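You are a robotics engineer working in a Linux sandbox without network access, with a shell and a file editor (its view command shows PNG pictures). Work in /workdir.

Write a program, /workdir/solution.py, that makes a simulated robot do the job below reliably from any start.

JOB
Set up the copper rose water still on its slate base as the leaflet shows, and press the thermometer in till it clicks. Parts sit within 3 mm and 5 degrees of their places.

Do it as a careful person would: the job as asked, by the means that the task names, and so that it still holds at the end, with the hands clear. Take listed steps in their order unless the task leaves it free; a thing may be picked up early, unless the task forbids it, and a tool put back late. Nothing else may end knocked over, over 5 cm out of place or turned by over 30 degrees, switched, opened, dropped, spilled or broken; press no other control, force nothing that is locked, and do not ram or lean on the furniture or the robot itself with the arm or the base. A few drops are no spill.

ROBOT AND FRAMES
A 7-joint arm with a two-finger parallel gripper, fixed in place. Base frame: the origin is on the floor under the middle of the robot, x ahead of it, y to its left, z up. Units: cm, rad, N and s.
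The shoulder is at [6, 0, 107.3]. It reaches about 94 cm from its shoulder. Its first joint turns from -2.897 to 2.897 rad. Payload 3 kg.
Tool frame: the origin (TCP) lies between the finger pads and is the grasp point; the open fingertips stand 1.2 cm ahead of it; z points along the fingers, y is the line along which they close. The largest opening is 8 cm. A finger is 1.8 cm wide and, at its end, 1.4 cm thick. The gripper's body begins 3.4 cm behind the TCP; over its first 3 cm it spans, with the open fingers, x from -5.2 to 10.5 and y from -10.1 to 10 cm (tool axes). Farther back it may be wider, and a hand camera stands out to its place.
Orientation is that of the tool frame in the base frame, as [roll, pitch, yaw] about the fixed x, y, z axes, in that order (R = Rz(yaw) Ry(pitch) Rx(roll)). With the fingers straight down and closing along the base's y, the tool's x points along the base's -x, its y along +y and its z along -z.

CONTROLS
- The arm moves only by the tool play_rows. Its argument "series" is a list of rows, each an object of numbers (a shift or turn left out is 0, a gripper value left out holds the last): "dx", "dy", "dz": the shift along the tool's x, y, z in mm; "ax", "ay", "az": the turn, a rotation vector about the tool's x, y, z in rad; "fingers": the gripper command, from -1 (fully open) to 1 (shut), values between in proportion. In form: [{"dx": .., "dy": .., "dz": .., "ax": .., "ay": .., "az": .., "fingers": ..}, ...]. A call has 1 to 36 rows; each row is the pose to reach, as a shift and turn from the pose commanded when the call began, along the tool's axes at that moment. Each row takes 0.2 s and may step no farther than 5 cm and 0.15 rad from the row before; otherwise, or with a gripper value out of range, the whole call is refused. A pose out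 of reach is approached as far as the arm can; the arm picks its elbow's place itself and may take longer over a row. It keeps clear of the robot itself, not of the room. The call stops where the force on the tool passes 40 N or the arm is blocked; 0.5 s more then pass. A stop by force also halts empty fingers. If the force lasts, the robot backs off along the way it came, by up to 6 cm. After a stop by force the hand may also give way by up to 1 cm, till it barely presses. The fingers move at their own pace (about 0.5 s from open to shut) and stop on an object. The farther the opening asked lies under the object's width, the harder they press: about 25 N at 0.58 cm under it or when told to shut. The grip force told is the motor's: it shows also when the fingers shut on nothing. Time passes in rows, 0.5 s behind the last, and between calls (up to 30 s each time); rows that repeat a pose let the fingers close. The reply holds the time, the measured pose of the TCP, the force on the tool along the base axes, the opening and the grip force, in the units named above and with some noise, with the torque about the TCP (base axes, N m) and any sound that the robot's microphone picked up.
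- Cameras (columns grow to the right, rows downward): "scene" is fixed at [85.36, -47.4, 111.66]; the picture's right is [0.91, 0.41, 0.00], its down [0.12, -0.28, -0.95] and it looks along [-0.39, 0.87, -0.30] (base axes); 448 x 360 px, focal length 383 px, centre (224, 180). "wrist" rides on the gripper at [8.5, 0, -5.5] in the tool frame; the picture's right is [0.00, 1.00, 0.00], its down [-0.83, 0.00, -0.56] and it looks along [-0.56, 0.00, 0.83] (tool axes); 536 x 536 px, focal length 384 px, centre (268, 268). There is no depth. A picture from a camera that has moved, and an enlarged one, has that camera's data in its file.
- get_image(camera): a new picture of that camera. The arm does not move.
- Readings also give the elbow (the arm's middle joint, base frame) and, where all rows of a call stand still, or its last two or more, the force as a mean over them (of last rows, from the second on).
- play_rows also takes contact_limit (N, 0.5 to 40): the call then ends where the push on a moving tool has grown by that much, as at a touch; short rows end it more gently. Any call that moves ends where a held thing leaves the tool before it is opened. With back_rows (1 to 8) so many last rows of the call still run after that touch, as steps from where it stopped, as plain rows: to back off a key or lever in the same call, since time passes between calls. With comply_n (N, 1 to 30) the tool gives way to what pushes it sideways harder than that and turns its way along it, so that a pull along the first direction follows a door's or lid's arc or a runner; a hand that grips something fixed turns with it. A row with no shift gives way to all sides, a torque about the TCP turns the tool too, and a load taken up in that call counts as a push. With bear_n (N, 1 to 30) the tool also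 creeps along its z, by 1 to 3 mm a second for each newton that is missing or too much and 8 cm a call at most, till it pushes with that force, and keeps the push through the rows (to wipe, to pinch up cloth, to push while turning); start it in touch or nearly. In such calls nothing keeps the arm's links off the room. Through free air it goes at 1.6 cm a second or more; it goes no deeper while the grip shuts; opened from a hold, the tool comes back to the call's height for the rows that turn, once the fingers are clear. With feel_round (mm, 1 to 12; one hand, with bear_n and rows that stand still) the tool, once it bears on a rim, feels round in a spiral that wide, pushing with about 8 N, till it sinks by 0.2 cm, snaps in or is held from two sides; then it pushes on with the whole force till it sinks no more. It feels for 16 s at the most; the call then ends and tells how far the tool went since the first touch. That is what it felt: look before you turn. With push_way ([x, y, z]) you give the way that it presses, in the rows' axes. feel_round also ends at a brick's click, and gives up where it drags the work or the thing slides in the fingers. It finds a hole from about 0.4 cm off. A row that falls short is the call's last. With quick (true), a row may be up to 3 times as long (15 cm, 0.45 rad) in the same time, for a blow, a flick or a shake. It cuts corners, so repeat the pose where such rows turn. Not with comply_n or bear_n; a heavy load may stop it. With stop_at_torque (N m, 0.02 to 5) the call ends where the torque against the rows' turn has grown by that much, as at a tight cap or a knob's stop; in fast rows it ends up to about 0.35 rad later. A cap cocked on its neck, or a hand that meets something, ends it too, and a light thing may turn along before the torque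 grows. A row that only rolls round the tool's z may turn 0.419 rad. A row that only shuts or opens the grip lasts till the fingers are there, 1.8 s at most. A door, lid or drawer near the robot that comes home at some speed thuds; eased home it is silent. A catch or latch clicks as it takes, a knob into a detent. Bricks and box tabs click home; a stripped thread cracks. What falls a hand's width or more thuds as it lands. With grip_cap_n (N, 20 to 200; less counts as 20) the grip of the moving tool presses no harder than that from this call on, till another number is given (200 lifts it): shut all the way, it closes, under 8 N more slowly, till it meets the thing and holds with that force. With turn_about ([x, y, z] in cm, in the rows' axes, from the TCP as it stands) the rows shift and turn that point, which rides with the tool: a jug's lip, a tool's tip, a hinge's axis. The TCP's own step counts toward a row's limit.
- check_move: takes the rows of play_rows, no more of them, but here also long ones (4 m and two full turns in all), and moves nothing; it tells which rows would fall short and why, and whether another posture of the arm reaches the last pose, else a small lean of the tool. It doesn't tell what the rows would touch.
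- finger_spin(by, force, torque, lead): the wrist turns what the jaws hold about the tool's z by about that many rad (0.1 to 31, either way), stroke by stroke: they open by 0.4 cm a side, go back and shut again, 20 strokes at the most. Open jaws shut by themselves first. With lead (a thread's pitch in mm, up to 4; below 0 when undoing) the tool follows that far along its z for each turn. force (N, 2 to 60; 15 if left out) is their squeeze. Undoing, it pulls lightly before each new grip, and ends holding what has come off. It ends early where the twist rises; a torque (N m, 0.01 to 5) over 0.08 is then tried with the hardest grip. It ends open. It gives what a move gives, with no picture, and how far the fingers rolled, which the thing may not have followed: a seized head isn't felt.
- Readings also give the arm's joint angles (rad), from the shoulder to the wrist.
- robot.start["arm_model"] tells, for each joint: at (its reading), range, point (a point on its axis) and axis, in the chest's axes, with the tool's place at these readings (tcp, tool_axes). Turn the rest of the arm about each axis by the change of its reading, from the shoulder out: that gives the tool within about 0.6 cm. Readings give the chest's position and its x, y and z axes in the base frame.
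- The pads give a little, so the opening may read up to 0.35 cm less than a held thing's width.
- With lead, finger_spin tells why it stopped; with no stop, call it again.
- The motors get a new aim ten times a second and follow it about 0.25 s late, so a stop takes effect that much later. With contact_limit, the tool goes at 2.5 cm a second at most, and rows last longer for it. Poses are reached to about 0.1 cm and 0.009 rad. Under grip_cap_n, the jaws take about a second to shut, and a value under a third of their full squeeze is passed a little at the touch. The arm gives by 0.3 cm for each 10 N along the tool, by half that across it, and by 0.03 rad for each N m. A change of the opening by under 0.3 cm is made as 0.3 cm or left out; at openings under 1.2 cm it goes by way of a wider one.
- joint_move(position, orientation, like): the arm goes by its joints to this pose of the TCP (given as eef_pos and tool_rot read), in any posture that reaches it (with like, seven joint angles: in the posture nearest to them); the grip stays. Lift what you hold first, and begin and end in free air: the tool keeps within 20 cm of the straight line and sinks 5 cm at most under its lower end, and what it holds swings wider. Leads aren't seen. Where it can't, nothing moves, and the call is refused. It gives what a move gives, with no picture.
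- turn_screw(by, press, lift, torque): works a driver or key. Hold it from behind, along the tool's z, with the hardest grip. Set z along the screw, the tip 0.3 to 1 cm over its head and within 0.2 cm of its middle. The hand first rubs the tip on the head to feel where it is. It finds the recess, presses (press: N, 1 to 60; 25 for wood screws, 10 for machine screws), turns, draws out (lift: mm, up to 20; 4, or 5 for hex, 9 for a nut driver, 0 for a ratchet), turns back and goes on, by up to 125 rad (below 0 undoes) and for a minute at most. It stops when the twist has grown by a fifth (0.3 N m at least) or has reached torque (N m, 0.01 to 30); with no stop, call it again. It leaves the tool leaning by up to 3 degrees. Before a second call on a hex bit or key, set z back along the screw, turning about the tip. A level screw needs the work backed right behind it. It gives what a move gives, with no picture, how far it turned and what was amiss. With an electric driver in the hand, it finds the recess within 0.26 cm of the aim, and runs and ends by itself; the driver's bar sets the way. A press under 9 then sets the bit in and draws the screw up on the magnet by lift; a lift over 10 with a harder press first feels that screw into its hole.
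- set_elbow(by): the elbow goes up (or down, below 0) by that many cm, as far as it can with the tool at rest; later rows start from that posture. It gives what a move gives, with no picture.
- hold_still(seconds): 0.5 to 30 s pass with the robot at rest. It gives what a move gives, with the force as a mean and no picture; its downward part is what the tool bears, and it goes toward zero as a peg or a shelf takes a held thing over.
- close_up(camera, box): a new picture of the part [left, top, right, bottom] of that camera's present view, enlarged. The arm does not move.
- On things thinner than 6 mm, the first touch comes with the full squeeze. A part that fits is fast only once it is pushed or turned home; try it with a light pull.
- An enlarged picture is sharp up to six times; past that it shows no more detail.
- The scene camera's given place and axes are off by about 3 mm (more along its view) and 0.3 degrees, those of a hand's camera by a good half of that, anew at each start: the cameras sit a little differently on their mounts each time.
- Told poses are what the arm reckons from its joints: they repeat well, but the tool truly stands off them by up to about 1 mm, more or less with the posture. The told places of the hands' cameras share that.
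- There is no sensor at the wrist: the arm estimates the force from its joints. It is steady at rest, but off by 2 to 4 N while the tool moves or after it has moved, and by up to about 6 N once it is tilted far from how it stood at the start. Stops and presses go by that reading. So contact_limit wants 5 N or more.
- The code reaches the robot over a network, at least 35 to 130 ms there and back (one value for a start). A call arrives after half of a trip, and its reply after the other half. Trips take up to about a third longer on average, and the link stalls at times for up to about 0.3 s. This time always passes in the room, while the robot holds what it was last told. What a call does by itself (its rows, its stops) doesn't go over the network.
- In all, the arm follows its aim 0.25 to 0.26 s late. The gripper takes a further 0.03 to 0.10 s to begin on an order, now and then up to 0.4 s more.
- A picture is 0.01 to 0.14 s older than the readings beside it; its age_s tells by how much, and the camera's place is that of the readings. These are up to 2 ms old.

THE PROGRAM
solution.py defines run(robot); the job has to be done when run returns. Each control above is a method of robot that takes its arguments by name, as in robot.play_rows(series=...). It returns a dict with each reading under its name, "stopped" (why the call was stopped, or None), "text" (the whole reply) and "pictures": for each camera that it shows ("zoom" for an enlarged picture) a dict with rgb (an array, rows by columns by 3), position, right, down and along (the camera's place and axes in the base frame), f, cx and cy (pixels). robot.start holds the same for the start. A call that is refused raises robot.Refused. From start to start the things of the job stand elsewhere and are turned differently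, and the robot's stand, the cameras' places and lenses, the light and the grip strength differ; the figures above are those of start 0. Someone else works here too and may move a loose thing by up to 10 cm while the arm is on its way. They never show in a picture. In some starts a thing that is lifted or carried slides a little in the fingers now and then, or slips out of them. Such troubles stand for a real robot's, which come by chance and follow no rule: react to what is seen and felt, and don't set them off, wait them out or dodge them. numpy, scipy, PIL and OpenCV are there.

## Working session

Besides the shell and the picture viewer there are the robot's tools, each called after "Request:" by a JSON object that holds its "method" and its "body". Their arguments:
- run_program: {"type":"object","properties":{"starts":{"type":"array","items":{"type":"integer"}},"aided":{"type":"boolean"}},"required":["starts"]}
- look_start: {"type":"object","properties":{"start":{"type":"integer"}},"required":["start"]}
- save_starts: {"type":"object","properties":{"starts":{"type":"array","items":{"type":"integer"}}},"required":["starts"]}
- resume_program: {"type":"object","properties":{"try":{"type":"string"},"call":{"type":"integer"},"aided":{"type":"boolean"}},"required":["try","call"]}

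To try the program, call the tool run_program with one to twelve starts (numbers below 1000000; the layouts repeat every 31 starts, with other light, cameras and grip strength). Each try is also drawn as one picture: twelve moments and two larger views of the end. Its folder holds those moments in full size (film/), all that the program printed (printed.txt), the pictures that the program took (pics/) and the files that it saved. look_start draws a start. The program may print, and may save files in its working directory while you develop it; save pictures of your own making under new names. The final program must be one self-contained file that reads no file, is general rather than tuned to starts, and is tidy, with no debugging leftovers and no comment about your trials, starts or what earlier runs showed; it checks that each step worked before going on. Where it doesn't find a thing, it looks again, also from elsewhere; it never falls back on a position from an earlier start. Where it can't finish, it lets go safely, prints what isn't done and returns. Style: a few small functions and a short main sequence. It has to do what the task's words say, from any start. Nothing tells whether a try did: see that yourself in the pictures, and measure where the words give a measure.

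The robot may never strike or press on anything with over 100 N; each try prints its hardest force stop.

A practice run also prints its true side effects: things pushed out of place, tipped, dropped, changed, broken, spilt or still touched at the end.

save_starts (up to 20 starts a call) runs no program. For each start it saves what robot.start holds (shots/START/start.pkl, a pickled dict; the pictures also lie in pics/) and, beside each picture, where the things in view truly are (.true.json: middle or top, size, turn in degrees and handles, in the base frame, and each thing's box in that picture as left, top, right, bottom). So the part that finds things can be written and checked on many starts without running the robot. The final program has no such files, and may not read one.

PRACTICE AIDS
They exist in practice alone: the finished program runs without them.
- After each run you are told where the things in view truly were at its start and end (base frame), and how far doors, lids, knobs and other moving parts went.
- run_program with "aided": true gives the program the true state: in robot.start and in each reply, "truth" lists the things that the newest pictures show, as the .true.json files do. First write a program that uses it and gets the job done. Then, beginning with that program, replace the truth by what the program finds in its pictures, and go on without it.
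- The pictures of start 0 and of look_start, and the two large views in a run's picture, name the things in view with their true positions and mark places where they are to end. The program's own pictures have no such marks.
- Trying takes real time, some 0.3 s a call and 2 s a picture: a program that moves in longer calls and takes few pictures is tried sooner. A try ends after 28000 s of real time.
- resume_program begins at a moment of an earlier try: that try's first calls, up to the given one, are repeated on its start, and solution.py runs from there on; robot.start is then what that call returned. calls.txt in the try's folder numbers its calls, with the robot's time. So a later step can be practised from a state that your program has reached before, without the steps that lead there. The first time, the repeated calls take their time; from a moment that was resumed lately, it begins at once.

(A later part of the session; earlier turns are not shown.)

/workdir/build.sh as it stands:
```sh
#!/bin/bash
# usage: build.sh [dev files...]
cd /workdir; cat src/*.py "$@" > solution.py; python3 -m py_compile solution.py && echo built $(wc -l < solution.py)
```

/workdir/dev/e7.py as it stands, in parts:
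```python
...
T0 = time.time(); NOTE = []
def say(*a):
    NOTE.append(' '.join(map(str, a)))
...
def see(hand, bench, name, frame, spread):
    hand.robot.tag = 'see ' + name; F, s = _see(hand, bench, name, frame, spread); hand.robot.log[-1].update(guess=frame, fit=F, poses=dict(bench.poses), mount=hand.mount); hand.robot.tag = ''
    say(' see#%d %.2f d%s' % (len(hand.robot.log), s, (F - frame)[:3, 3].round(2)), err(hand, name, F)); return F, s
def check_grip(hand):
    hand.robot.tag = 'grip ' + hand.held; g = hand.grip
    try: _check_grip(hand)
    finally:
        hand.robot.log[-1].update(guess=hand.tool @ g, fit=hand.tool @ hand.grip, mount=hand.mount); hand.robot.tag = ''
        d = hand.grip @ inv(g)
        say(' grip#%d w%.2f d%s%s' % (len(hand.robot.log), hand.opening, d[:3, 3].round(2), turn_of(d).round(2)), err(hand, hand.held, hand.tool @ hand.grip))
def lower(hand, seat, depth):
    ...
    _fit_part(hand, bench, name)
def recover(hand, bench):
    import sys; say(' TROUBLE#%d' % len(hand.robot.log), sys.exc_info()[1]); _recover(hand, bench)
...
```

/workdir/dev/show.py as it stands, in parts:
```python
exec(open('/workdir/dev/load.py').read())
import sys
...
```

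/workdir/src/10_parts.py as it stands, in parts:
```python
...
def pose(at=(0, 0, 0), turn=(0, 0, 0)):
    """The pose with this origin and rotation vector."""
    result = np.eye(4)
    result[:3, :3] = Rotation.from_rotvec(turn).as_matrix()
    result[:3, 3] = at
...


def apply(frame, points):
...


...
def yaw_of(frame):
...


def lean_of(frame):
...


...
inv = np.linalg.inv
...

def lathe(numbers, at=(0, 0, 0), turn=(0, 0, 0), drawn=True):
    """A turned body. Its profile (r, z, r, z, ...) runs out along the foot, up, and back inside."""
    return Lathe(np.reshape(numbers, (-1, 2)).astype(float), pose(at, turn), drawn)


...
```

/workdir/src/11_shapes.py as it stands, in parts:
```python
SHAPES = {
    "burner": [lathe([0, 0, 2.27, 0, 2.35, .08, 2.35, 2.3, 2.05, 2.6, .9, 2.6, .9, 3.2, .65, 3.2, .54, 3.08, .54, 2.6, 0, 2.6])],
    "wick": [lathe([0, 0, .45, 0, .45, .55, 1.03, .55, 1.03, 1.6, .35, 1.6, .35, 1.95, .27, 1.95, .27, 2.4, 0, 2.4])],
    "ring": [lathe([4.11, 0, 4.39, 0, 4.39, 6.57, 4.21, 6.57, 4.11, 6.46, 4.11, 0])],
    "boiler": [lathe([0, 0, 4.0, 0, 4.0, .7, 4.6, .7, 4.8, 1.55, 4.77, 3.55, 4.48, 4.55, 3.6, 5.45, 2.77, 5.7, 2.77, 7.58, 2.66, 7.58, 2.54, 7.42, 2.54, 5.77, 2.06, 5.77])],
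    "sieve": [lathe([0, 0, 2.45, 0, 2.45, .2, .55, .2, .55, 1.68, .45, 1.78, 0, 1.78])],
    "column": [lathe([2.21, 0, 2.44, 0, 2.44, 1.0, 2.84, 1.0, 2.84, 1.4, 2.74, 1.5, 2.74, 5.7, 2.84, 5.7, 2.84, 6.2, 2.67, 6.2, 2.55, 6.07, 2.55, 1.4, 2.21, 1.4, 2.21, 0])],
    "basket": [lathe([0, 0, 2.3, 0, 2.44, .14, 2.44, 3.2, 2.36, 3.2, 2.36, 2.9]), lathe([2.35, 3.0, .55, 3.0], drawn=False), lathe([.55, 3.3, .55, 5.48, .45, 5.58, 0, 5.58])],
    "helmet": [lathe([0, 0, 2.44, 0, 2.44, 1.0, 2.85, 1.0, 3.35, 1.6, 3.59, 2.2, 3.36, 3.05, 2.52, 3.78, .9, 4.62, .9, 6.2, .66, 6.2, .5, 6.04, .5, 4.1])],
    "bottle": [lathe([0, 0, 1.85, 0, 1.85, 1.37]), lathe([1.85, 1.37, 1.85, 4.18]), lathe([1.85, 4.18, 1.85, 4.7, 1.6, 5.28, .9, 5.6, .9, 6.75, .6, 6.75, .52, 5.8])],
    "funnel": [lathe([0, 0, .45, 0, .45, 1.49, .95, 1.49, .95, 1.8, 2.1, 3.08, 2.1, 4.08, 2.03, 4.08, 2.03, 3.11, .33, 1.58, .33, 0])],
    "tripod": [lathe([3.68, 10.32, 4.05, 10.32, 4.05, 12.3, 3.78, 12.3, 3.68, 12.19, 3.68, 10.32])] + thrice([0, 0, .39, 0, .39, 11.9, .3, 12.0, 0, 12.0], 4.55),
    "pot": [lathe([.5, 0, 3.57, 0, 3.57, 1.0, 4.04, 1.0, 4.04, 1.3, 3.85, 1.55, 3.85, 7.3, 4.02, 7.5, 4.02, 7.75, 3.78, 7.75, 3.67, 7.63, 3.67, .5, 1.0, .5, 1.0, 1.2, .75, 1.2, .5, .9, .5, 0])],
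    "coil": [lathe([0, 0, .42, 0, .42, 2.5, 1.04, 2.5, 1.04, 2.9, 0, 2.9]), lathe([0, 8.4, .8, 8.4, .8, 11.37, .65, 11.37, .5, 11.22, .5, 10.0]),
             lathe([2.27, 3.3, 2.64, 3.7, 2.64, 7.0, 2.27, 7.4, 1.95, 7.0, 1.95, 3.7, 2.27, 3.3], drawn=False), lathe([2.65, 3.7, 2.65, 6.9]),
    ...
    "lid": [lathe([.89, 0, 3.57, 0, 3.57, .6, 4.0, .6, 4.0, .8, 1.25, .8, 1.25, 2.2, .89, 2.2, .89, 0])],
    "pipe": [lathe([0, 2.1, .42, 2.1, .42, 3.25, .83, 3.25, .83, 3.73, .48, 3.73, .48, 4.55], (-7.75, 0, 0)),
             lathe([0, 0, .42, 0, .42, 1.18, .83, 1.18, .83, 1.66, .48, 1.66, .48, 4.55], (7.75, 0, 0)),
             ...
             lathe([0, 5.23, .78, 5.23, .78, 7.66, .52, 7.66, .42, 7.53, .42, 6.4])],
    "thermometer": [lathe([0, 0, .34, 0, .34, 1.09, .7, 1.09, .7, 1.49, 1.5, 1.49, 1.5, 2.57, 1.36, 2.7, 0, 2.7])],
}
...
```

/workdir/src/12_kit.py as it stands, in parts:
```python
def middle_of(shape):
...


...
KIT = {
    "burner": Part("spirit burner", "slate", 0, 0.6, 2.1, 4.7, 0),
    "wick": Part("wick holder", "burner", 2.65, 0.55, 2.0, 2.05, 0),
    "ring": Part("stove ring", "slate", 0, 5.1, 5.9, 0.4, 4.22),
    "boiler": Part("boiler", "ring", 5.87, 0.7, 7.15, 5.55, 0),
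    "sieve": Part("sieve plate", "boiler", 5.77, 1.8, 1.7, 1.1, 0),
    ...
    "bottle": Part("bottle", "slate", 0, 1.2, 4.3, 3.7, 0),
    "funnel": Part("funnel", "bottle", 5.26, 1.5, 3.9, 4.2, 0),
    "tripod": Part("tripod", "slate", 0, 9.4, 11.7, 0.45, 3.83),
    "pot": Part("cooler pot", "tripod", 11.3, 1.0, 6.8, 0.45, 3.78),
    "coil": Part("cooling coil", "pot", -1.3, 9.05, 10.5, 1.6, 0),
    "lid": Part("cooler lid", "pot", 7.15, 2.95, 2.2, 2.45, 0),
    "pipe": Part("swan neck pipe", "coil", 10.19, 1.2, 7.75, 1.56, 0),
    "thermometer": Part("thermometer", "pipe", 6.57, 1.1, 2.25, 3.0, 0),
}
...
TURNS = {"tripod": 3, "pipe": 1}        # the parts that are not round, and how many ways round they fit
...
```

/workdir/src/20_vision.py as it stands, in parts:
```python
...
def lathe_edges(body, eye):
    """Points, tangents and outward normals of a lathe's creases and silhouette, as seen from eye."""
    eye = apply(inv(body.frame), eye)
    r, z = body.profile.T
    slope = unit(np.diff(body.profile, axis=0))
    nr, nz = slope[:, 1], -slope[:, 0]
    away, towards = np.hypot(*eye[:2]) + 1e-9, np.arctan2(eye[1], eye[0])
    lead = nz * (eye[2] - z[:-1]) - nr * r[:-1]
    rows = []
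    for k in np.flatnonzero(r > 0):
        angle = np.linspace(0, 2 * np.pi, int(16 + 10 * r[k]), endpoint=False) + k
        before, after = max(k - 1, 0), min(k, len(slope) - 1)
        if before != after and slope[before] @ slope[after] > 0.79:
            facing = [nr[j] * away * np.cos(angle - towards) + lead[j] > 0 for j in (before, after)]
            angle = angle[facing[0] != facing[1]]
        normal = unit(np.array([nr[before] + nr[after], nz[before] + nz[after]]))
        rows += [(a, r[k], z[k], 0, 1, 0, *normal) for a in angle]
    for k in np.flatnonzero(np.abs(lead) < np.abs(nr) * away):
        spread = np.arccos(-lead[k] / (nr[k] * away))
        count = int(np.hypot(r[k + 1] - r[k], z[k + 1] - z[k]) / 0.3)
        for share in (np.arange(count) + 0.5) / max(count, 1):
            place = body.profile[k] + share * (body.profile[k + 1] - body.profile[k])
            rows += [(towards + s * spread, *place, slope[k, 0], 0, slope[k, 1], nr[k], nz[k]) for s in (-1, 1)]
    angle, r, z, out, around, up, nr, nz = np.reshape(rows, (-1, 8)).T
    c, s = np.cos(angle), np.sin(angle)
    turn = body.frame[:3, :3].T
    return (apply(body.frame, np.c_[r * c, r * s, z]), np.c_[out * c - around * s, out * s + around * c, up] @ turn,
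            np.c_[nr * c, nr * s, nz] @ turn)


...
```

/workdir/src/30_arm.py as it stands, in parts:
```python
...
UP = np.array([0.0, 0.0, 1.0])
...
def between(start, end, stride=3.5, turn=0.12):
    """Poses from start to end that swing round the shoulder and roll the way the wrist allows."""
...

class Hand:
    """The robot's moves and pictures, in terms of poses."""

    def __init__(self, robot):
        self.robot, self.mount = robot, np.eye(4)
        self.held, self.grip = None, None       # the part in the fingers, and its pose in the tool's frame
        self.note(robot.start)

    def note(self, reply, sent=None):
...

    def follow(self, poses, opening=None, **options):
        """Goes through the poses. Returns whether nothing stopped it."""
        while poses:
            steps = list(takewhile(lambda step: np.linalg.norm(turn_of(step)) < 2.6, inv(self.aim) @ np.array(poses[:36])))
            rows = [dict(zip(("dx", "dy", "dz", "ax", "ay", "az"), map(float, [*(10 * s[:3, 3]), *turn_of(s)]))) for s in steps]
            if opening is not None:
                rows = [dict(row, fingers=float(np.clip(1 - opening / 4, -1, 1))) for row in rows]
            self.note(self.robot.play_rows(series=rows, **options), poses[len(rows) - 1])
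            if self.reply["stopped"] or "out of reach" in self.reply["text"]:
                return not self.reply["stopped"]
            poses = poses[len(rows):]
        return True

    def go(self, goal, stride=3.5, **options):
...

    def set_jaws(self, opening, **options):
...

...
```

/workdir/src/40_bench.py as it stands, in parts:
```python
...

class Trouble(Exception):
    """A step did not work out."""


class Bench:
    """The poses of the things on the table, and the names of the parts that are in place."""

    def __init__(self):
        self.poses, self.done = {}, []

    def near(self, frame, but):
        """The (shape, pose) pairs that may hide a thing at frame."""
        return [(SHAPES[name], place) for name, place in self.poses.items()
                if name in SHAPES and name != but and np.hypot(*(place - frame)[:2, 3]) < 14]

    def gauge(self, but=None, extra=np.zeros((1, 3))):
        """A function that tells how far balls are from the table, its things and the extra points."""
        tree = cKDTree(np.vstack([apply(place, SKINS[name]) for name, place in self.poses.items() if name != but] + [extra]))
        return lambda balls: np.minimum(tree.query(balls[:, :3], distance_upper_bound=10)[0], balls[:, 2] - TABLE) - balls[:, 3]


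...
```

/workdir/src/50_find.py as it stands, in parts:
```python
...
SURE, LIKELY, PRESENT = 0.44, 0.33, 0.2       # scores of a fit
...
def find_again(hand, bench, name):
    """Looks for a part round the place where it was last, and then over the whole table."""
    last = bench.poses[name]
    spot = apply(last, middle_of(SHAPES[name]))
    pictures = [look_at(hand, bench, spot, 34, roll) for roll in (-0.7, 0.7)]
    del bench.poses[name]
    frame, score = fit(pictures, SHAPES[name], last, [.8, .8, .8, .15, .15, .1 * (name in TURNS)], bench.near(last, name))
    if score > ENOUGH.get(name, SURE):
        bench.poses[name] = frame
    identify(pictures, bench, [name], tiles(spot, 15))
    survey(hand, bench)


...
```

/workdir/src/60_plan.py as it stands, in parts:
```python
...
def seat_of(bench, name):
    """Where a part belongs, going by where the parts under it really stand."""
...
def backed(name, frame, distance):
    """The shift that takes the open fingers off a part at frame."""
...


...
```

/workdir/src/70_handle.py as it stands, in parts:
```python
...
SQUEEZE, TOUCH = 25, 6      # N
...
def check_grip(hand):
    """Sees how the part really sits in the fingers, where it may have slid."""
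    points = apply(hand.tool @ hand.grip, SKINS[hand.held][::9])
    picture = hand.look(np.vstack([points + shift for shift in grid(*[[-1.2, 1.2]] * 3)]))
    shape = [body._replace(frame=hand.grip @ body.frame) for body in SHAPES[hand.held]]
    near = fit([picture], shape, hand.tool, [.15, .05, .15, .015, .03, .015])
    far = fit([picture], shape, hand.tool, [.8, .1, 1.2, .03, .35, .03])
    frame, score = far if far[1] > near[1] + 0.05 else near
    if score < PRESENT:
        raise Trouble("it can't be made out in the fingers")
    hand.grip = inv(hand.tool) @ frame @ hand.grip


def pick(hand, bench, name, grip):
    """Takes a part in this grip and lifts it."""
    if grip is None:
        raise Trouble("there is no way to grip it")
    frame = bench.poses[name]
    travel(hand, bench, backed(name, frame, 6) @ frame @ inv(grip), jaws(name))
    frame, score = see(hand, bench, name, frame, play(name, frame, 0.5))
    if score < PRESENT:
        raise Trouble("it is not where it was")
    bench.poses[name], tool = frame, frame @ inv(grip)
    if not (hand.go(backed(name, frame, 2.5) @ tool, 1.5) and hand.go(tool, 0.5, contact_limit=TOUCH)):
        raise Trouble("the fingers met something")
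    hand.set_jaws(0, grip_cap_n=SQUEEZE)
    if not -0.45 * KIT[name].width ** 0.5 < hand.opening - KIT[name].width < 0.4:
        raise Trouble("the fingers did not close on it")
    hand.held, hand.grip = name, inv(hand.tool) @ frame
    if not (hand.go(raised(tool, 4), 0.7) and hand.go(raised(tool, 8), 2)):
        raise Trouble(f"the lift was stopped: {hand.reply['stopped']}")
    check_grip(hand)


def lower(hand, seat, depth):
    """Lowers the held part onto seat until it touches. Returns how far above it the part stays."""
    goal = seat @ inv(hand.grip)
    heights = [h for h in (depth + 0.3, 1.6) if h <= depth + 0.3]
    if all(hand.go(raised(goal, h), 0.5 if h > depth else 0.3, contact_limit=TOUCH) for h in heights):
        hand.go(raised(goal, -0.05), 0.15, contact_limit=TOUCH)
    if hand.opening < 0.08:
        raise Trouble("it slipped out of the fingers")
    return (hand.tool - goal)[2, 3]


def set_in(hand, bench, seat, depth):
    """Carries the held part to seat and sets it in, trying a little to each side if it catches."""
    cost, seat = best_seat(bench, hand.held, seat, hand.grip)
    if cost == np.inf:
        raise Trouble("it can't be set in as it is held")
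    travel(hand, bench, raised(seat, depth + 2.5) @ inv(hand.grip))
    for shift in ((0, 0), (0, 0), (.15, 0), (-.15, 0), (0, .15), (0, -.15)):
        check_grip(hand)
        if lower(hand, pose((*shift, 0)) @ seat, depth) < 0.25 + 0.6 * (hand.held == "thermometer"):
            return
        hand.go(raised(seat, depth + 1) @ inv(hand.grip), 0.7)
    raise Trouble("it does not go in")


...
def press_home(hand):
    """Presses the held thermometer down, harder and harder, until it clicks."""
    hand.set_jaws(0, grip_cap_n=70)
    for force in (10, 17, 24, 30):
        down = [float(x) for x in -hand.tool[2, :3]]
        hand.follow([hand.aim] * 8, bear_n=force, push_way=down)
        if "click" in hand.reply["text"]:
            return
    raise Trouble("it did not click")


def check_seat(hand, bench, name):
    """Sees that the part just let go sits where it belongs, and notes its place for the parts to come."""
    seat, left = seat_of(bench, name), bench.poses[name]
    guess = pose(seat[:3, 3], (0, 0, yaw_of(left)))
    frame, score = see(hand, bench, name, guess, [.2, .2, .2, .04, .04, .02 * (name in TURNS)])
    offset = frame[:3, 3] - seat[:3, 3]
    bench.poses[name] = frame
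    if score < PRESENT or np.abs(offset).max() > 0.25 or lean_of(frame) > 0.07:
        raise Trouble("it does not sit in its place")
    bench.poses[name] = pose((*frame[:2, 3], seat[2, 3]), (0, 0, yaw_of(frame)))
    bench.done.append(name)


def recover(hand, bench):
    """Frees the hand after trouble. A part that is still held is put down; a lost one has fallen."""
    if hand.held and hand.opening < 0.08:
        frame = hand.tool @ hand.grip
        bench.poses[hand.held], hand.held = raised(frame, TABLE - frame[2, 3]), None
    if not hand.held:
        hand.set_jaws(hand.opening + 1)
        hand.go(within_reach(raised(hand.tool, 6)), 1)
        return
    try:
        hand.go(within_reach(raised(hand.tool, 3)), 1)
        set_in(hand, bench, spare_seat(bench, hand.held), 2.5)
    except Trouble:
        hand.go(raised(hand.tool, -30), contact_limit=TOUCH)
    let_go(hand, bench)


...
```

View /workdir/pics/m.png

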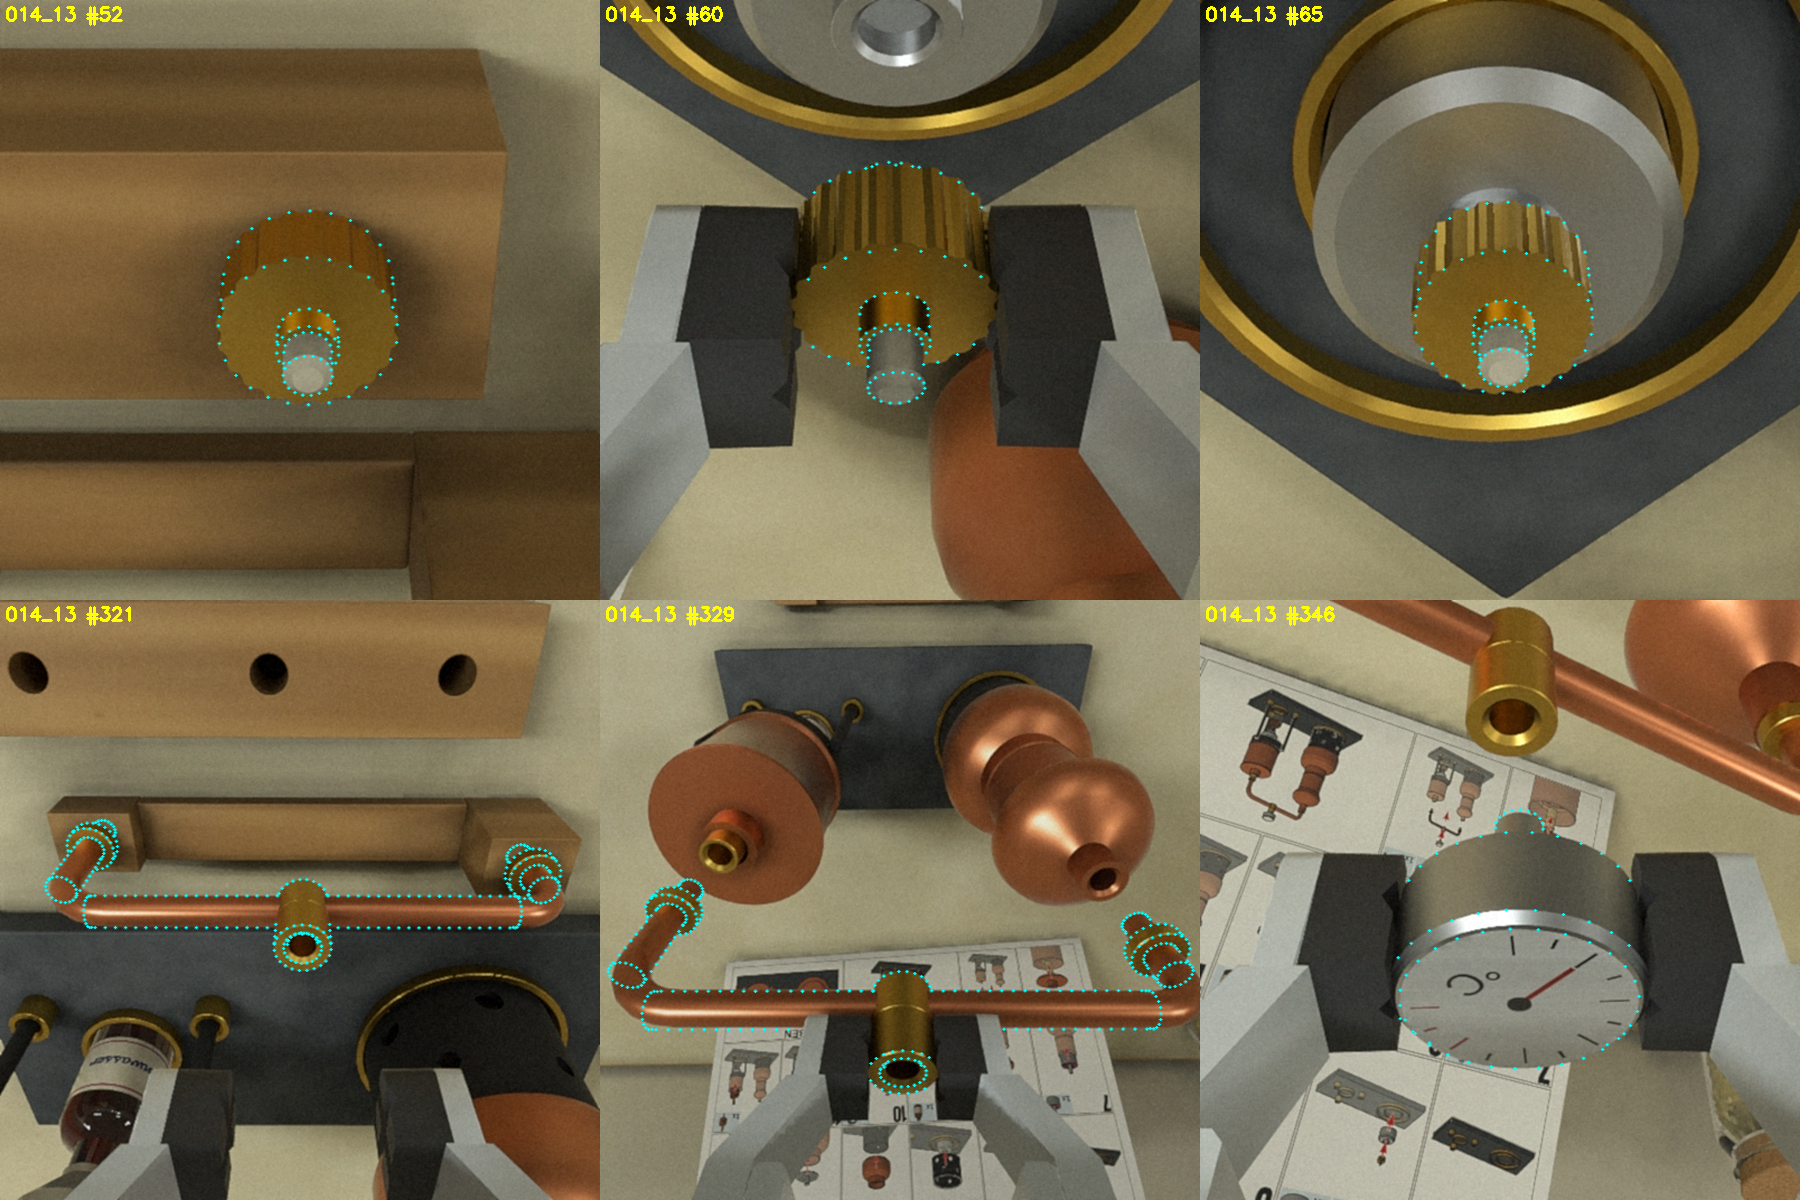

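```bash
cd /workdir && cat > dev/ed.py <<'E'
"""tiny edit helper: sub(file, old, new), between(file, a, b, new)"""
import glob
def path(k): return glob.glob('/workdir/src/%s*' % k)[0] if '/' not in k else '/workdir/' + k
def sub(k, old, new, n=1):
    s = open(path(k)).read(); assert s.count(old) >= 1, (k, old); assert n != 1 or s.count(old) == 1, (k, old, s.count(old))
    open(path(k), 'w').write(s.replace(old, new))
def cut(k, a, b, new):
    s = open(path(k)).read(); i = s.index(a); j = s.index(b, i + 1) if b else len(s)
    open(path(k), 'w').write(s[:i] + new + s[j:])
E
python3 - <<'E'
import sys; sys.path.insert(0,'/workdir/dev')
from ed import *
sub('10','''def lathe(numbers, at=(0, 0, 0), turn=(0, 0, 0), drawn=True):
    """A turned body. Its profile (r, z, r, z, ...) runs out along the foot, up, and back inside."""''','''def lathe(numbers, at=(0, 0, 0), turn=(0, 0, 0), drawn="all"):
    """A turned body. Its profile (r, z, r, z, ...) runs out along the foot, up, and back inside.

    drawn tells which of its edges show in pictures: "all", "sides" or None.
    """''')
sub('11','drawn=False','drawn=None',0)
sub('20','''    for k in np.flatnonzero(r > 0):''','''    for k in np.flatnonzero((r > 0) & (body.drawn == "all")):''')
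cut('11','    "pipe": [','    "thermometer"','''    "pipe": [lathe([0, 2.1, .42, 2.1, .42, 3.25, .83, 3.25, .83, 3.73, .48, 3.73], (-7.75, 0, 0)), lathe([.48, 3.73, .48, 4.7], (-7.75, 0, 0), drawn="sides"),
             lathe([0, 0, .42, 0, .42, 1.18, .83, 1.18, .83, 1.66, .48, 1.66], (7.75, 0, 0)), lathe([.48, 1.66, .48, 4.7], (7.75, 0, 0), drawn="sides"),
             lathe([.48, -6.6, .48, 6.6], (0, 0, 5.83), (0, np.pi / 2, 0), "sides"),
             lathe([0, 5.23, .78, 5.23, .78, 6.45]), lathe([.78, 6.45, .78, 7.66, .54, 7.66, .42, 7.53, .42, 6.4])],
''')
cut('11','    "bottle": [','    "funnel"','''    "bottle": [lathe([0, 0, 1.65, 0, 1.84, .2, 1.84, 1.37]), lathe([1.85, 1.37, 1.85, 4.18]), lathe([1.84, 4.18, 1.84, 4.7, 1.7, 5.1, 1.35, 5.42, .9, 5.6, .9, 6.75, .6, 6.75, .52, 5.8])],
''')
sub('11','lathe([0, 8.4, .8, 8.4, .8, 11.37, .65, 11.37, .5, 11.22, .5, 10.0]),','lathe([0, 8.4, .8, 8.4, .8, 9.8]), lathe([.8, 9.8, .8, 11.37, .7, 11.37, .5, 11.17, .5, 10.0]),')
sub('11','1.03, .55, 1.03, 1.6','1.01, .55, 1.01, 1.6')
sub('12','"burner", 2.65, 0.55','"burner", 2.62, 0.6')
sub('12','"ring", 5.87','"ring", 5.85')
sub('12','"bottle", 5.26','"bottle", 5.28')
sub('12','"tripod", 11.3, 1.0','"tripod", 11.4, 0.9')
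sub('12','"pot", -1.3, 9.05','"pot", -1.0, 8.75')
sub('12','"pot", 7.15, 2.95, 2.2, 2.45','"coil", 8.15, 3.2, 2.3, 2.5')
sub('12','"pipe", 6.57, 1.1','"pipe", 6.52, 1.15')
sub('30','''class Hand:''','''class Trouble(Exception):
    """A step did not work out."""


class Hand:''')
cut('40','class Trouble','class Bench','')
sub('30','''            if self.reply["stopped"] or "out of reach"''','''            if self.held and self.empty():
                raise Trouble("it slipped out of the fingers")
            if self.reply["stopped"] or "out of reach"''')
sub('30','''    def follow(self''','''    def empty(self):
        return self.opening < 0.08 or "left the tool" in self.reply["text"]

    def follow(self''')
sub('70','''    if hand.opening < 0.08:
        raise Trouble("it slipped out of the fingers")
''','')
sub('70','hand.held and hand.opening < 0.08','hand.held and hand.empty()')
sub('70','''        hand.set_jaws(hand.opening + 1)
        hand.go(within''','''        hand.set_jaws(hand.opening + 0.6)
        hand.go(within''')
sub('70','''    if not (hand.go(backed(name, frame, 2.5) @ tool, 1.5) and hand.go(tool, 0.5, contact_limit=TOUCH)):
''','''    hand.go(backed(name, frame, 2.5) @ tool, 1.5)
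    hand.go(tool, 0.5, contact_limit=TOUCH)
    if np.abs(hand.tool - tool).max() > 0.35:
''')
sub('70','''    hand.held, hand.grip = name, inv(hand.tool) @ frame
''','''    centred = inv(hand.tool) @ frame
    centred[1, 3] = grip[1, 3]
    hand.held, hand.grip = name, centred
''')
sub('70','[.15, .05, .15, .015, .03, .015]','[.06, .03, .04, .01, .02, .015]')
sub('70','''    for shift in ((0, 0), (0, 0), (.15, 0), (-.15, 0), (0, .15), (0, -.15)):
        check_grip(hand)
        if lower(hand, pose((*shift, 0)) @ seat, depth) < 0.25 + 0.6 * (hand.held == "thermometer"):''','''    for k in range(10):
        check_grip(hand)
        aside = pose(0.075 * np.sqrt(k) * np.array([np.cos(2.4 * k), np.sin(2.4 * k), 0]))
        if lower(hand, aside @ seat, depth) < (0.7 if hand.held == "thermometer" else 0.25):''')
sub('70','if "click" in hand.reply["text"]','if any(sound in hand.reply["text"] for sound in ("snap", "click"))')
cut('70','def check_seat','def recover','''def check_seat(hand, bench, name):
    """Sees that the part just let go sits where it belongs, and notes its place for the parts to come."""
    seat, top = seat_of(bench, name), KIT[name].height * UP
    guess = pose(seat[:3, 3], (0, 0, yaw_of(bench.poses[name])))
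    frame, score = see(hand, bench, name, guess, [.15, .15, .15, .03, .03, .02 * (name in TURNS)])
    offset = apply(frame, top) - apply(seat, top)
    if score < PRESENT or np.abs(offset).max() > 0.27 or lean_of(frame) > 0.07:
        raise Trouble("it does not sit in its place")
    bench.poses[name] = pose(seat[:3, 3] + offset * [1, 1, 0], (0, 0, yaw_of(frame)))
    bench.done.append(name)


''')
sub('50','''    spot = apply(last, middle_of(SHAPES[name]))
    pictures''','''    spot = apply(last, middle_of(SHAPES[name]))
    pictures''')
E
cat > dev/e9.py <<'E'
_fa = find_again
def survey_once(hand, bench, _s=survey):
    if not bench.done and 'burner' not in bench.poses and not hasattr(bench, 'once'): bench.once = 1; _s(hand, bench)
survey = survey_once
def fit_part(hand, bench, name, _f=_fit_part):
    say(name, '#%d' % len(hand.robot.log), 't%.0f/%.0f' % (hand.reply['clock'], time.time() - T0), 'q3 %.1f' % hand.reply['joint angles'][2])
    _f(hand, bench, name, 3)
E
./build.sh dev/log.py dev/e7.py dev/e9.py
```

```text
built 1124
```

Request:
{"method": "run_program", "body": {"starts": [0,1,2,3,6,7,8,10], "aided": true}}

```text
start 0: the program ran to its end; ended at 611 s after 348 calls; force stops 0; side effects: none; picture: runs/015_start0/film.png
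truly, at the start (base frame, cm): spirit burner middle [29.3, 47.2, 75.6], turned -3.0 degrees; wick holder middle [36.6, 34.5, 77.7], turned -45.0 degrees; stove ring middle [27.1, 62.8, 77.3], turned 157.0 degrees; copper boiler middle [36.5, 71.8, 77.8], turned 40.0 degrees; sieve plate middle [21.4, 53.2, 74.9], turned 13.0 degrees; copper column middle [16.6, 72.2, 77.1], turned 5.0 degrees; petal basket middle [10.4, 60.3, 76.8], turned 139.0 degrees; copper helmet middle [55.4, 57.2, 77.1], turned -148.0 degrees; rose water bottle middle [69.4, 16.5, 77.4], turned 107.0 degrees; steel funnel middle [28.1, 35.1, 76.0], turned -158.0 degrees; tripod middle [81.5, 28.9, 80.2], turned 138.0 degrees; cooler pot middle [64.9, 3.0, 77.9], turned -139.0 degrees; cooling coil middle [45.5, 25.7, 80.3], turned -45.0 degrees; cooler lid middle [75.0, 8.8, 75.1], turned 143.0 degrees; swan neck pipe middle [44.1, 35.6, 78.5], turned -45.0 degrees; dial thermometer middle [75.0, 21.6, 75.3], turned 150.0 degrees
truly, at the end (base frame, cm): stove ring middle [46.2, 48.3, 79.1], turned 142.0 degrees; copper boiler middle [46.2, 48.4, 85.4], turned 25.0 degrees; copper column middle [46.2, 48.3, 91.3], turned -27.0 degrees; copper helmet middle [46.2, 48.3, 96.5], turned 97.0 degrees; rose water bottle middle [57.2, 37.4, 79.2], turned -177.0 degrees; steel funnel middle [57.2, 37.3, 83.1], turned -138.0 degrees; tripod middle [57.3, 36.9, 82.0], turned -165.0 degrees; cooler pot middle [57.1, 37.3, 91.1], turned -110.0 degrees; cooling coil middle [57.1, 37.2, 91.9], turned -31.0 degrees; cooler lid middle [57.1, 37.3, 95.5], turned 173.0 degrees; swan neck pipe middle [51.7, 42.8, 100.2], turned -45.0 degrees; dial thermometer middle [51.7, 42.8, 104.4], turned -177.0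 degrees; slate base middle [51.5, 43.0, 75.5], turned -45.0 degrees
column: it slipped out of the fingers
calls 348 time 719

start 1: the program ran to its end; ended at 576 s after 351 calls; force stops 0; side effects: none; picture: runs/015_start1/film.png
truly, at the start (base frame, cm): spirit burner middle [16.0, 59.1, 75.6], turned 71.0 degrees; wick holder middle [26.0, 31.0, 77.7], turned -45.0 degrees; stove ring middle [22.1, 50.8, 77.3], turned -46.0 degrees; copper boiler middle [26.4, 66.0, 77.8], turned 62.0 degrees; sieve plate middle [17.6, 40.1, 74.9], turned 92.0 degrees; copper column middle [46.7, 54.2, 77.1], turned 177.0 degrees; petal basket middle [10.3, 71.7, 76.8], turned 35.0 degrees; copper helmet middle [5.4, 54.2, 77.1], turned -41.0 degrees; rose water bottle middle [37.8, 17.2, 77.4], turned 167.0 degrees; steel funnel middle [21.1, 27.9, 76.0], turned 141.0 degrees; tripod middle [65.8, 30.6, 80.2], turned 167.0 degrees; cooler pot middle [55.1, 21.3, 77.9], turned -42.0 degrees; cooling coil middle [46.2, 8.9, 79.7], turned 118.0 degrees; cooler lid middle [78.0, 18.3, 75.1], turned -175.0 degrees; swan neck pipe middle [33.4, 32.0, 78.5], turned -45.0 degrees; dial thermometer middle [56.8, 10.2, 75.3], turned -99.0 degrees
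truly, at the end (base frame, cm): stove ring middle [35.6, 44.8, 79.1], turned -60.0 degrees; copper boiler middle [35.7, 44.9, 85.4], turned 46.0 degrees; copper column middle [35.6, 44.8, 91.3], turned -108.0 degrees; copper helmet middle [35.7, 44.8, 96.5], turned -81.0 degrees; rose water bottle middle [46.6, 33.8, 79.2], turned 169.0 degrees; steel funnel middle [46.5, 33.7, 83.1], turned 81.0 degrees; tripod middle [46.7, 33.4, 82.0], turned -165.0 degrees; cooler pot middle [46.6, 33.8, 91.1], turned -43.0 degrees; cooling coil middle [46.7, 33.8, 91.9], turned 150.0 degrees; cooler lid middle [46.6, 33.8, 95.5], turned -141.0 degrees; swan neck pipe middle [41.2, 39.3, 100.2], turned -45.0 degrees; dial thermometer middle [41.2, 39.3, 104.4], turned -66.0 degrees; slate base middle [40.9, 39.5, 75.5], turned -45.0 degrees
helmet: it slipped out of the fingers
calls 351 time 677

start 2: the program ran to its end; ended at 584 s after 334 calls; force stops 0; side effects: none; picture: runs/015_start2/film.png
truly, at the start (base frame, cm): spirit burner middle [39.6, -16.7, 75.6], turned 59.0 degrees; wick holder middle [27.4, -29.6, 77.7], turned -135.0 degrees; stove ring middle [47.3, -23.2, 77.3], turned -130.0 degrees; copper boiler middle [56.2, -46.2, 77.8], turned 65.0 degrees; sieve plate middle [33.2, -22.3, 74.9], turned 146.0 degrees; copper column middle [57.7, -20.0, 77.1], turned 51.0 degrees; petal basket middle [50.5, -6.0, 76.8], turned -47.0 degrees; copper helmet middle [60.5, -10.6, 77.1], turned 139.0 degrees; rose water bottle middle [16.3, -47.6, 77.4], turned -172.0 degrees; steel funnel middle [19.2, -29.2, 76.0], turned -17.0 degrees; tripod middle [13.7, -59.6, 80.2], turned 11.0 degrees; cooler pot middle [-4.6, -62.1, 77.9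], turned -18.0 degrees; cooling coil middle [40.4, -60.5, 79.7], turned 48.0 degrees; cooler lid middle [34.4, -68.1, 75.1], turned -62.0 degrees; swan neck pipe middle [28.5, -37.0, 78.5], turned -135.0 degrees; dial thermometer middle [2.9, -50.1, 75.3], turned 168.0 degrees
truly, at the end (base frame, cm): stove ring middle [41.2, -39.2, 79.1], turned -146.0 degrees; copper boiler middle [41.3, -39.2, 85.4], turned 64.0 degrees; copper column middle [41.2, -39.2, 91.3], turned 18.0 degrees; copper helmet middle [41.2, -39.2, 96.5], turned 107.0 degrees; rose water bottle middle [30.3, -50.0, 79.2], turned -82.0 degrees; steel funnel middle [30.2, -50.0, 83.1], turned -62.0 degrees; tripod middle [30.3, -49.6, 82.0], turned -15.0 degrees; cooler pot middle [30.3, -50.1, 91.1], turned 25.0 degrees; cooling coil middle [30.3, -50.1, 91.9], turned 3.0 degrees; cooler lid middle [30.3, -50.1, 95.5], turned -67.0 degrees; swan neck pipe middle [35.8, -44.7, 100.2], turned -135.0 degrees; dial thermometer middle [35.8, -44.7, 104.4], turned -163.0 degrees; slate base middle [35.9, -44.4, 75.5], turned -135.0 degrees
calls 334 time 663

start 3: the program ran to its end; ended at 697 s after 428 calls; force stops 0; side effects: none; picture: runs/015_start3/film.png
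truly, at the start (base frame, cm): spirit burner middle [29.2, 49.0, 75.6], turned -174.0 degrees; wick holder middle [36.6, 41.6, 77.7], turned -45.0 degrees; stove ring middle [30.2, 64.4, 77.3], turned -73.0 degrees; copper boiler middle [46.9, 77.2, 77.8], turned -52.0 degrees; sieve plate middle [38.5, 31.8, 74.9], turned -135.0 degrees; copper column middle [34.6, 84.5, 77.1], turned 57.0 degrees; petal basket middle [10.7, 66.1, 76.8], turned 76.0 degrees; copper helmet middle [16.2, 75.4, 77.1], turned -19.0 degrees; rose water bottle middle [65.9, 13.3, 77.4], turned -126.0 degrees; steel funnel middle [50.4, 19.8, 76.0], turned -160.0 degrees; tripod middle [76.0, 43.5, 80.2], turned -140.0 degrees; cooler pot middle [60.4, 24.4, 77.9], turned 96.0 degrees; cooling coil middle [45.2, 28.4, 79.7], turned -143.0 degrees; cooler lid middle [79.4, 20.6, 75.1], turned 46.0 degrees; swan neck pipe middle [44.0, 42.7, 78.5], turned -45.0 degrees; dial thermometer middle [72.5, 15.6, 75.3], turned 154.0 degrees
truly, at the end (base frame, cm): stove ring middle [46.2, 55.5, 79.1], turned -88.0 degrees; copper boiler middle [46.2, 55.5, 85.4], turned 173.0 degrees; copper column middle [46.2, 55.5, 91.3], turned -75.0 degrees; copper helmet middle [46.2, 55.4, 96.5], turned -47.0 degrees; rose water bottle middle [57.1, 44.5, 79.2], turned -112.0 degrees; steel funnel middle [57.1, 44.5, 83.1], turned -53.0 degrees; tripod middle [57.5, 44.7, 82.0], turned -45.0 degrees; cooler pot middle [57.1, 44.4, 91.1], turned 110.0 degrees; cooler lid middle [57.2, 44.5, 95.5], turned 85.0 degrees; swan neck pipe middle [51.7, 50.0, 100.2], turned -45.0 degrees; dial thermometer middle [62.8, 19.1, 77.7], turned -100.0 degrees
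thermometer: it does not go in
thermometer: it does not go in
thermometer: there is no way to grip it
Stopped, as there is no way to grip it. Not fitted: thermometer
calls 428 time 971

start 6: the program ran to its end; ended at 607 s after 338 calls; force stops 0; side effects: none; picture: runs/015_start6/film.png
truly, at the start (base frame, cm): spirit burner middle [19.1, 58.3, 75.6], turned -106.0 degrees; wick holder middle [22.5, 34.5, 77.7], turned -45.0 degrees; stove ring middle [7.1, 51.7, 77.3], turned -115.0 degrees; copper boiler middle [24.3, 73.9, 77.8], turned -87.0 degrees; sieve plate middle [18.4, 46.9, 74.9], turned 48.0 degrees; copper column middle [-4.6, 64.9, 77.1], turned 41.0 degrees; petal basket middle [13.6, 41.9, 76.8], turned -136.0 degrees; copper helmet middle [9.6, 79.1, 77.1], turned -45.0 degrees; rose water bottle middle [67.7, 12.4, 77.4], turned -145.0 degrees; steel funnel middle [46.6, 51.1, 76.0], turned -13.0 degrees; tripod middle [57.6, 2.0, 80.2], turned 146.0 degrees; cooler pot middle [59.0, 31.1, 77.9], turned 134.0 degrees; cooling coil middle [47.9, 8.5, 79.7], turned 124.0 degrees; cooler lid middle [50.8, 23.7, 75.1], turned 116.0 degrees; swan neck pipe middle [29.9, 35.6, 78.5], turned -45.0 degrees; dial thermometer middle [67.7, 26.7, 75.3], turned 178.0 degrees
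truly, at the end (base frame, cm): stove ring middle [32.0, 48.3, 79.1], turned -146.0 degrees; copper boiler middle [32.0, 48.3, 85.4], turned -102.0 degrees; copper column middle [32.0, 48.3, 91.3], turned -5.0 degrees; copper helmet middle [32.0, 48.3, 96.5], turned -83.0 degrees; rose water bottle middle [43.0, 37.3, 79.2], turned -145.0 degrees; steel funnel middle [43.0, 37.3, 83.1], turned -45.0 degrees; tripod middle [43.1, 36.9, 82.0], turned -165.0 degrees; cooler pot middle [43.0, 37.2, 91.1], turned 149.0 degrees; cooling coil middle [42.9, 37.2, 91.9], turned 155.0 degrees; cooler lid middle [43.0, 37.2, 95.5], turned 148.0 degrees; swan neck pipe middle [37.5, 42.8, 100.2], turned -45.0 degrees; dial thermometer middle [37.5, 42.8, 104.4], turned -153.0 degrees; slate base middle [37.3, 43.0, 75.5], turned -45.0 degrees
cooler lid: it is not where it was
calls 338 time 676

start 7: the program ran to its end; ended at 685 s after 410 calls; force stops 0; side effects: none; picture: runs/015_start7/film.png
truly, at the start (base frame, cm): spirit burner middle [38.1, 20.5, 75.6], turned -86.0 degrees; wick holder middle [40.3, -1.5, 77.7], turned -90.0 degrees; stove ring middle [49.4, 17.8, 77.3], turned -5.0 degrees; copper boiler middle [76.3, 26.1, 77.8], turned 84.0 degrees; sieve plate middle [42.0, 39.5, 74.9], turned -142.0 degrees; copper column middle [56.3, 28.9, 77.1], turned -60.0 degrees; petal basket middle [41.5, 8.4, 76.8], turned 103.0 degrees; copper helmet middle [61.3, 18.0, 77.1], turned -64.0 degrees; rose water bottle middle [38.5, -44.1, 77.4], turned -27.0 degrees; steel funnel middle [40.3, -7.0, 77.5], turned -90.0 degrees; tripod middle [68.0, -29.4, 80.2], turned 166.0 degrees; cooler pot middle [54.7, -25.9, 77.9], turned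 -2.0 degrees; cooling coil middle [39.9, -29.6, 79.7], turned 49.0 degrees; cooler lid middle [54.1, -42.1, 75.1], turned -154.0 degrees; swan neck pipe middle [46.3, -6.0, 78.5], turned -90.0 degrees; dial thermometer middle [34.3, -13.8, 75.3], turned -81.0 degrees
truly, at the end (base frame, cm): stove ring middle [56.7, 1.5, 79.1], turned -20.0 degrees; copper boiler middle [56.8, 1.5, 85.4], turned 25.0 degrees; copper column middle [56.9, 1.5, 91.3], turned -90.0 degrees; copper helmet middle [57.0, 1.5, 96.5], turned -79.0 degrees; rose water bottle middle [56.8, -13.9, 79.2], turned 64.0 degrees; steel funnel middle [56.8, -14.0, 83.1], turned -32.0 degrees; tripod middle [56.6, -14.4, 82.0], turned 150.0 degrees; cooler pot middle [56.8, -14.0, 91.1], turned -64.0 degrees; cooler lid middle [56.8, -14.0, 95.5], turned -124.0 degrees; swan neck pipe middle [56.9, -6.3, 100.2], turned -91.0 degrees; dial thermometer middle [42.5, -36.1, 77.5], turned -135.0 degrees
spirit burner: it is not where it was
thermometer: it does not go in
thermometer: it can't be made out in the fingers
thermometer: there is no way to grip it
Stopped, as there is no way to grip it. Not fitted: thermometer
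calls 410 time 810

start 8: the program ran to its end; ended at 558 s after 310 calls; force stops 0; side effects: none; picture: runs/015_start8/film.png
truly, at the start (base frame, cm): spirit burner middle [19.1, 32.9, 75.6], turned -41.0 degrees; wick holder middle [29.6, 27.4, 77.7], turned -45.0 degrees; stove ring middle [27.5, 51.1, 77.3], turned -43.0 degrees; copper boiler middle [34.5, 61.3, 77.8], turned -122.0 degrees; sieve plate middle [15.7, 59.2, 74.9], turned 137.0 degrees; copper column middle [8.2, 67.4, 77.1], turned 28.0 degrees; petal basket middle [14.4, 43.0, 76.8], turned -66.0 degrees; copper helmet middle [20.1, 77.3, 77.1], turned -13.0 degrees; rose water bottle middle [58.3, 42.7, 77.4], turned -113.0 degrees; steel funnel middle [33.4, 23.5, 77.5], turned -45.0 degrees; tripod middle [74.4, 33.3, 80.2], turned 22.0 degrees; cooler pot middle [49.0, 7.7, 77.9], turned 170.0 degrees; cooling coil middle [60.9, 20.5, 79.7], turned -152.0 degrees; cooler lid middle [62.7, -2.9, 75.1], turned -16.0 degrees; swan neck pipe middle [37.0, 28.5, 78.5], turned -45.0 degrees; dial thermometer middle [78.4, 16.3, 75.3], turned 155.0 degrees
truly, at the end (base frame, cm): stove ring middle [39.1, 41.2, 79.1], turned -59.0 degrees; copper boiler middle [39.2, 41.2, 85.4], turned -121.0 degrees; copper column middle [39.2, 41.2, 91.3], turned -3.0 degrees; copper helmet middle [39.2, 41.2, 96.5], turned -30.0 degrees; rose water bottle middle [50.1, 30.2, 79.2], turned -157.0 degrees; steel funnel middle [50.1, 30.3, 83.1], turned 14.0 degrees; tripod middle [49.6, 30.3, 82.0], turned 75.0 degrees; cooler pot middle [50.0, 30.1, 91.1], turned -175.0 degrees; cooling coil middle [50.1, 30.1, 91.9], turned -108.0 degrees; cooler lid middle [50.0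, 30.1, 95.5], turned 15.0 degrees; swan neck pipe middle [44.7, 35.6, 100.2], turned -46.0 degrees; dial thermometer middle [82.5, 13.0, 75.5], turned -129.0 degrees
thermometer: it is not where it was
thermometer: it is nowhere to be seen
Stopped, as it is nowhere to be seen. Not fitted: thermometer
calls 310 time 595

start 10: the program ran to its end; ended at 559 s after 329 calls; force stops 0; side effects: none; picture: runs/015_start10/film.png
truly, at the start (base frame, cm): spirit burner middle [15.2, 50.9, 75.6], turned 49.0 degrees; wick holder middle [29.5, 34.5, 77.7], turned -45.0 degrees; stove ring middle [25.3, 54.7, 77.3], turned -56.0 degrees; copper boiler middle [34.7, 66.1, 77.8], turned -85.0 degrees; sieve plate middle [20.2, 42.5, 74.9], turned 14.0 degrees; copper column middle [11.3, 73.2, 77.1], turned -176.0 degrees; petal basket middle [14.2, 60.2, 76.8], turned 34.0 degrees; copper helmet middle [23.7, 77.0, 77.1], turned -82.0 degrees; rose water bottle middle [71.3, 6.3, 77.4], turned -4.0 degrees; steel funnel middle [60.5, 43.2, 76.0], turned 102.0 degrees; tripod middle [68.2, 35.5, 80.2], turned -150.0 degrees; cooler pot middle [62.6, 20.0, 77.9], turned -82.0 degrees; cooling coil middle [49.6, 14.1, 79.7], turned -48.0 degrees; cooler lid middle [84.1, 30.4, 75.1], turned 92.0 degrees; swan neck pipe middle [37.0, 35.6, 78.5], turned -45.0 degrees; dial thermometer middle [36.0, 22.3, 75.3], turned 135.0 degrees
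truly, at the end (base frame, cm): stove ring middle [39.0, 48.3, 79.1], turned -70.0 degrees; copper boiler middle [39.0, 48.4, 85.4], turned -101.0 degrees; copper column middle [39.0, 48.4, 91.3], turned 152.0 degrees; copper helmet middle [39.1, 48.4, 96.5], turned -97.0 degrees; rose water bottle middle [50.0, 37.4, 79.2], turned 87.0 degrees; steel funnel middle [50.1, 37.4, 83.1], turned 178.0 degrees; tripod middle [50.2, 36.9, 82.0], turned -165.0 degrees; cooler pot middle [50.1, 37.4, 91.1], turned -52.0 degrees; cooling coil middle [50.1, 37.4, 91.9], turned -18.0 degrees; cooler lid middle [50.2, 37.4, 95.5], turned -5.0 degrees; swan neck pipe middle [44.6, 42.9, 100.2], turned -45.0 degrees; dial thermometer middle [44.6, 42.9, 104.4], turned 149.0 degrees; slate base middle [44.4, 43.0, 75.5], turned -45.0 degrees
calls 329 time 679
```

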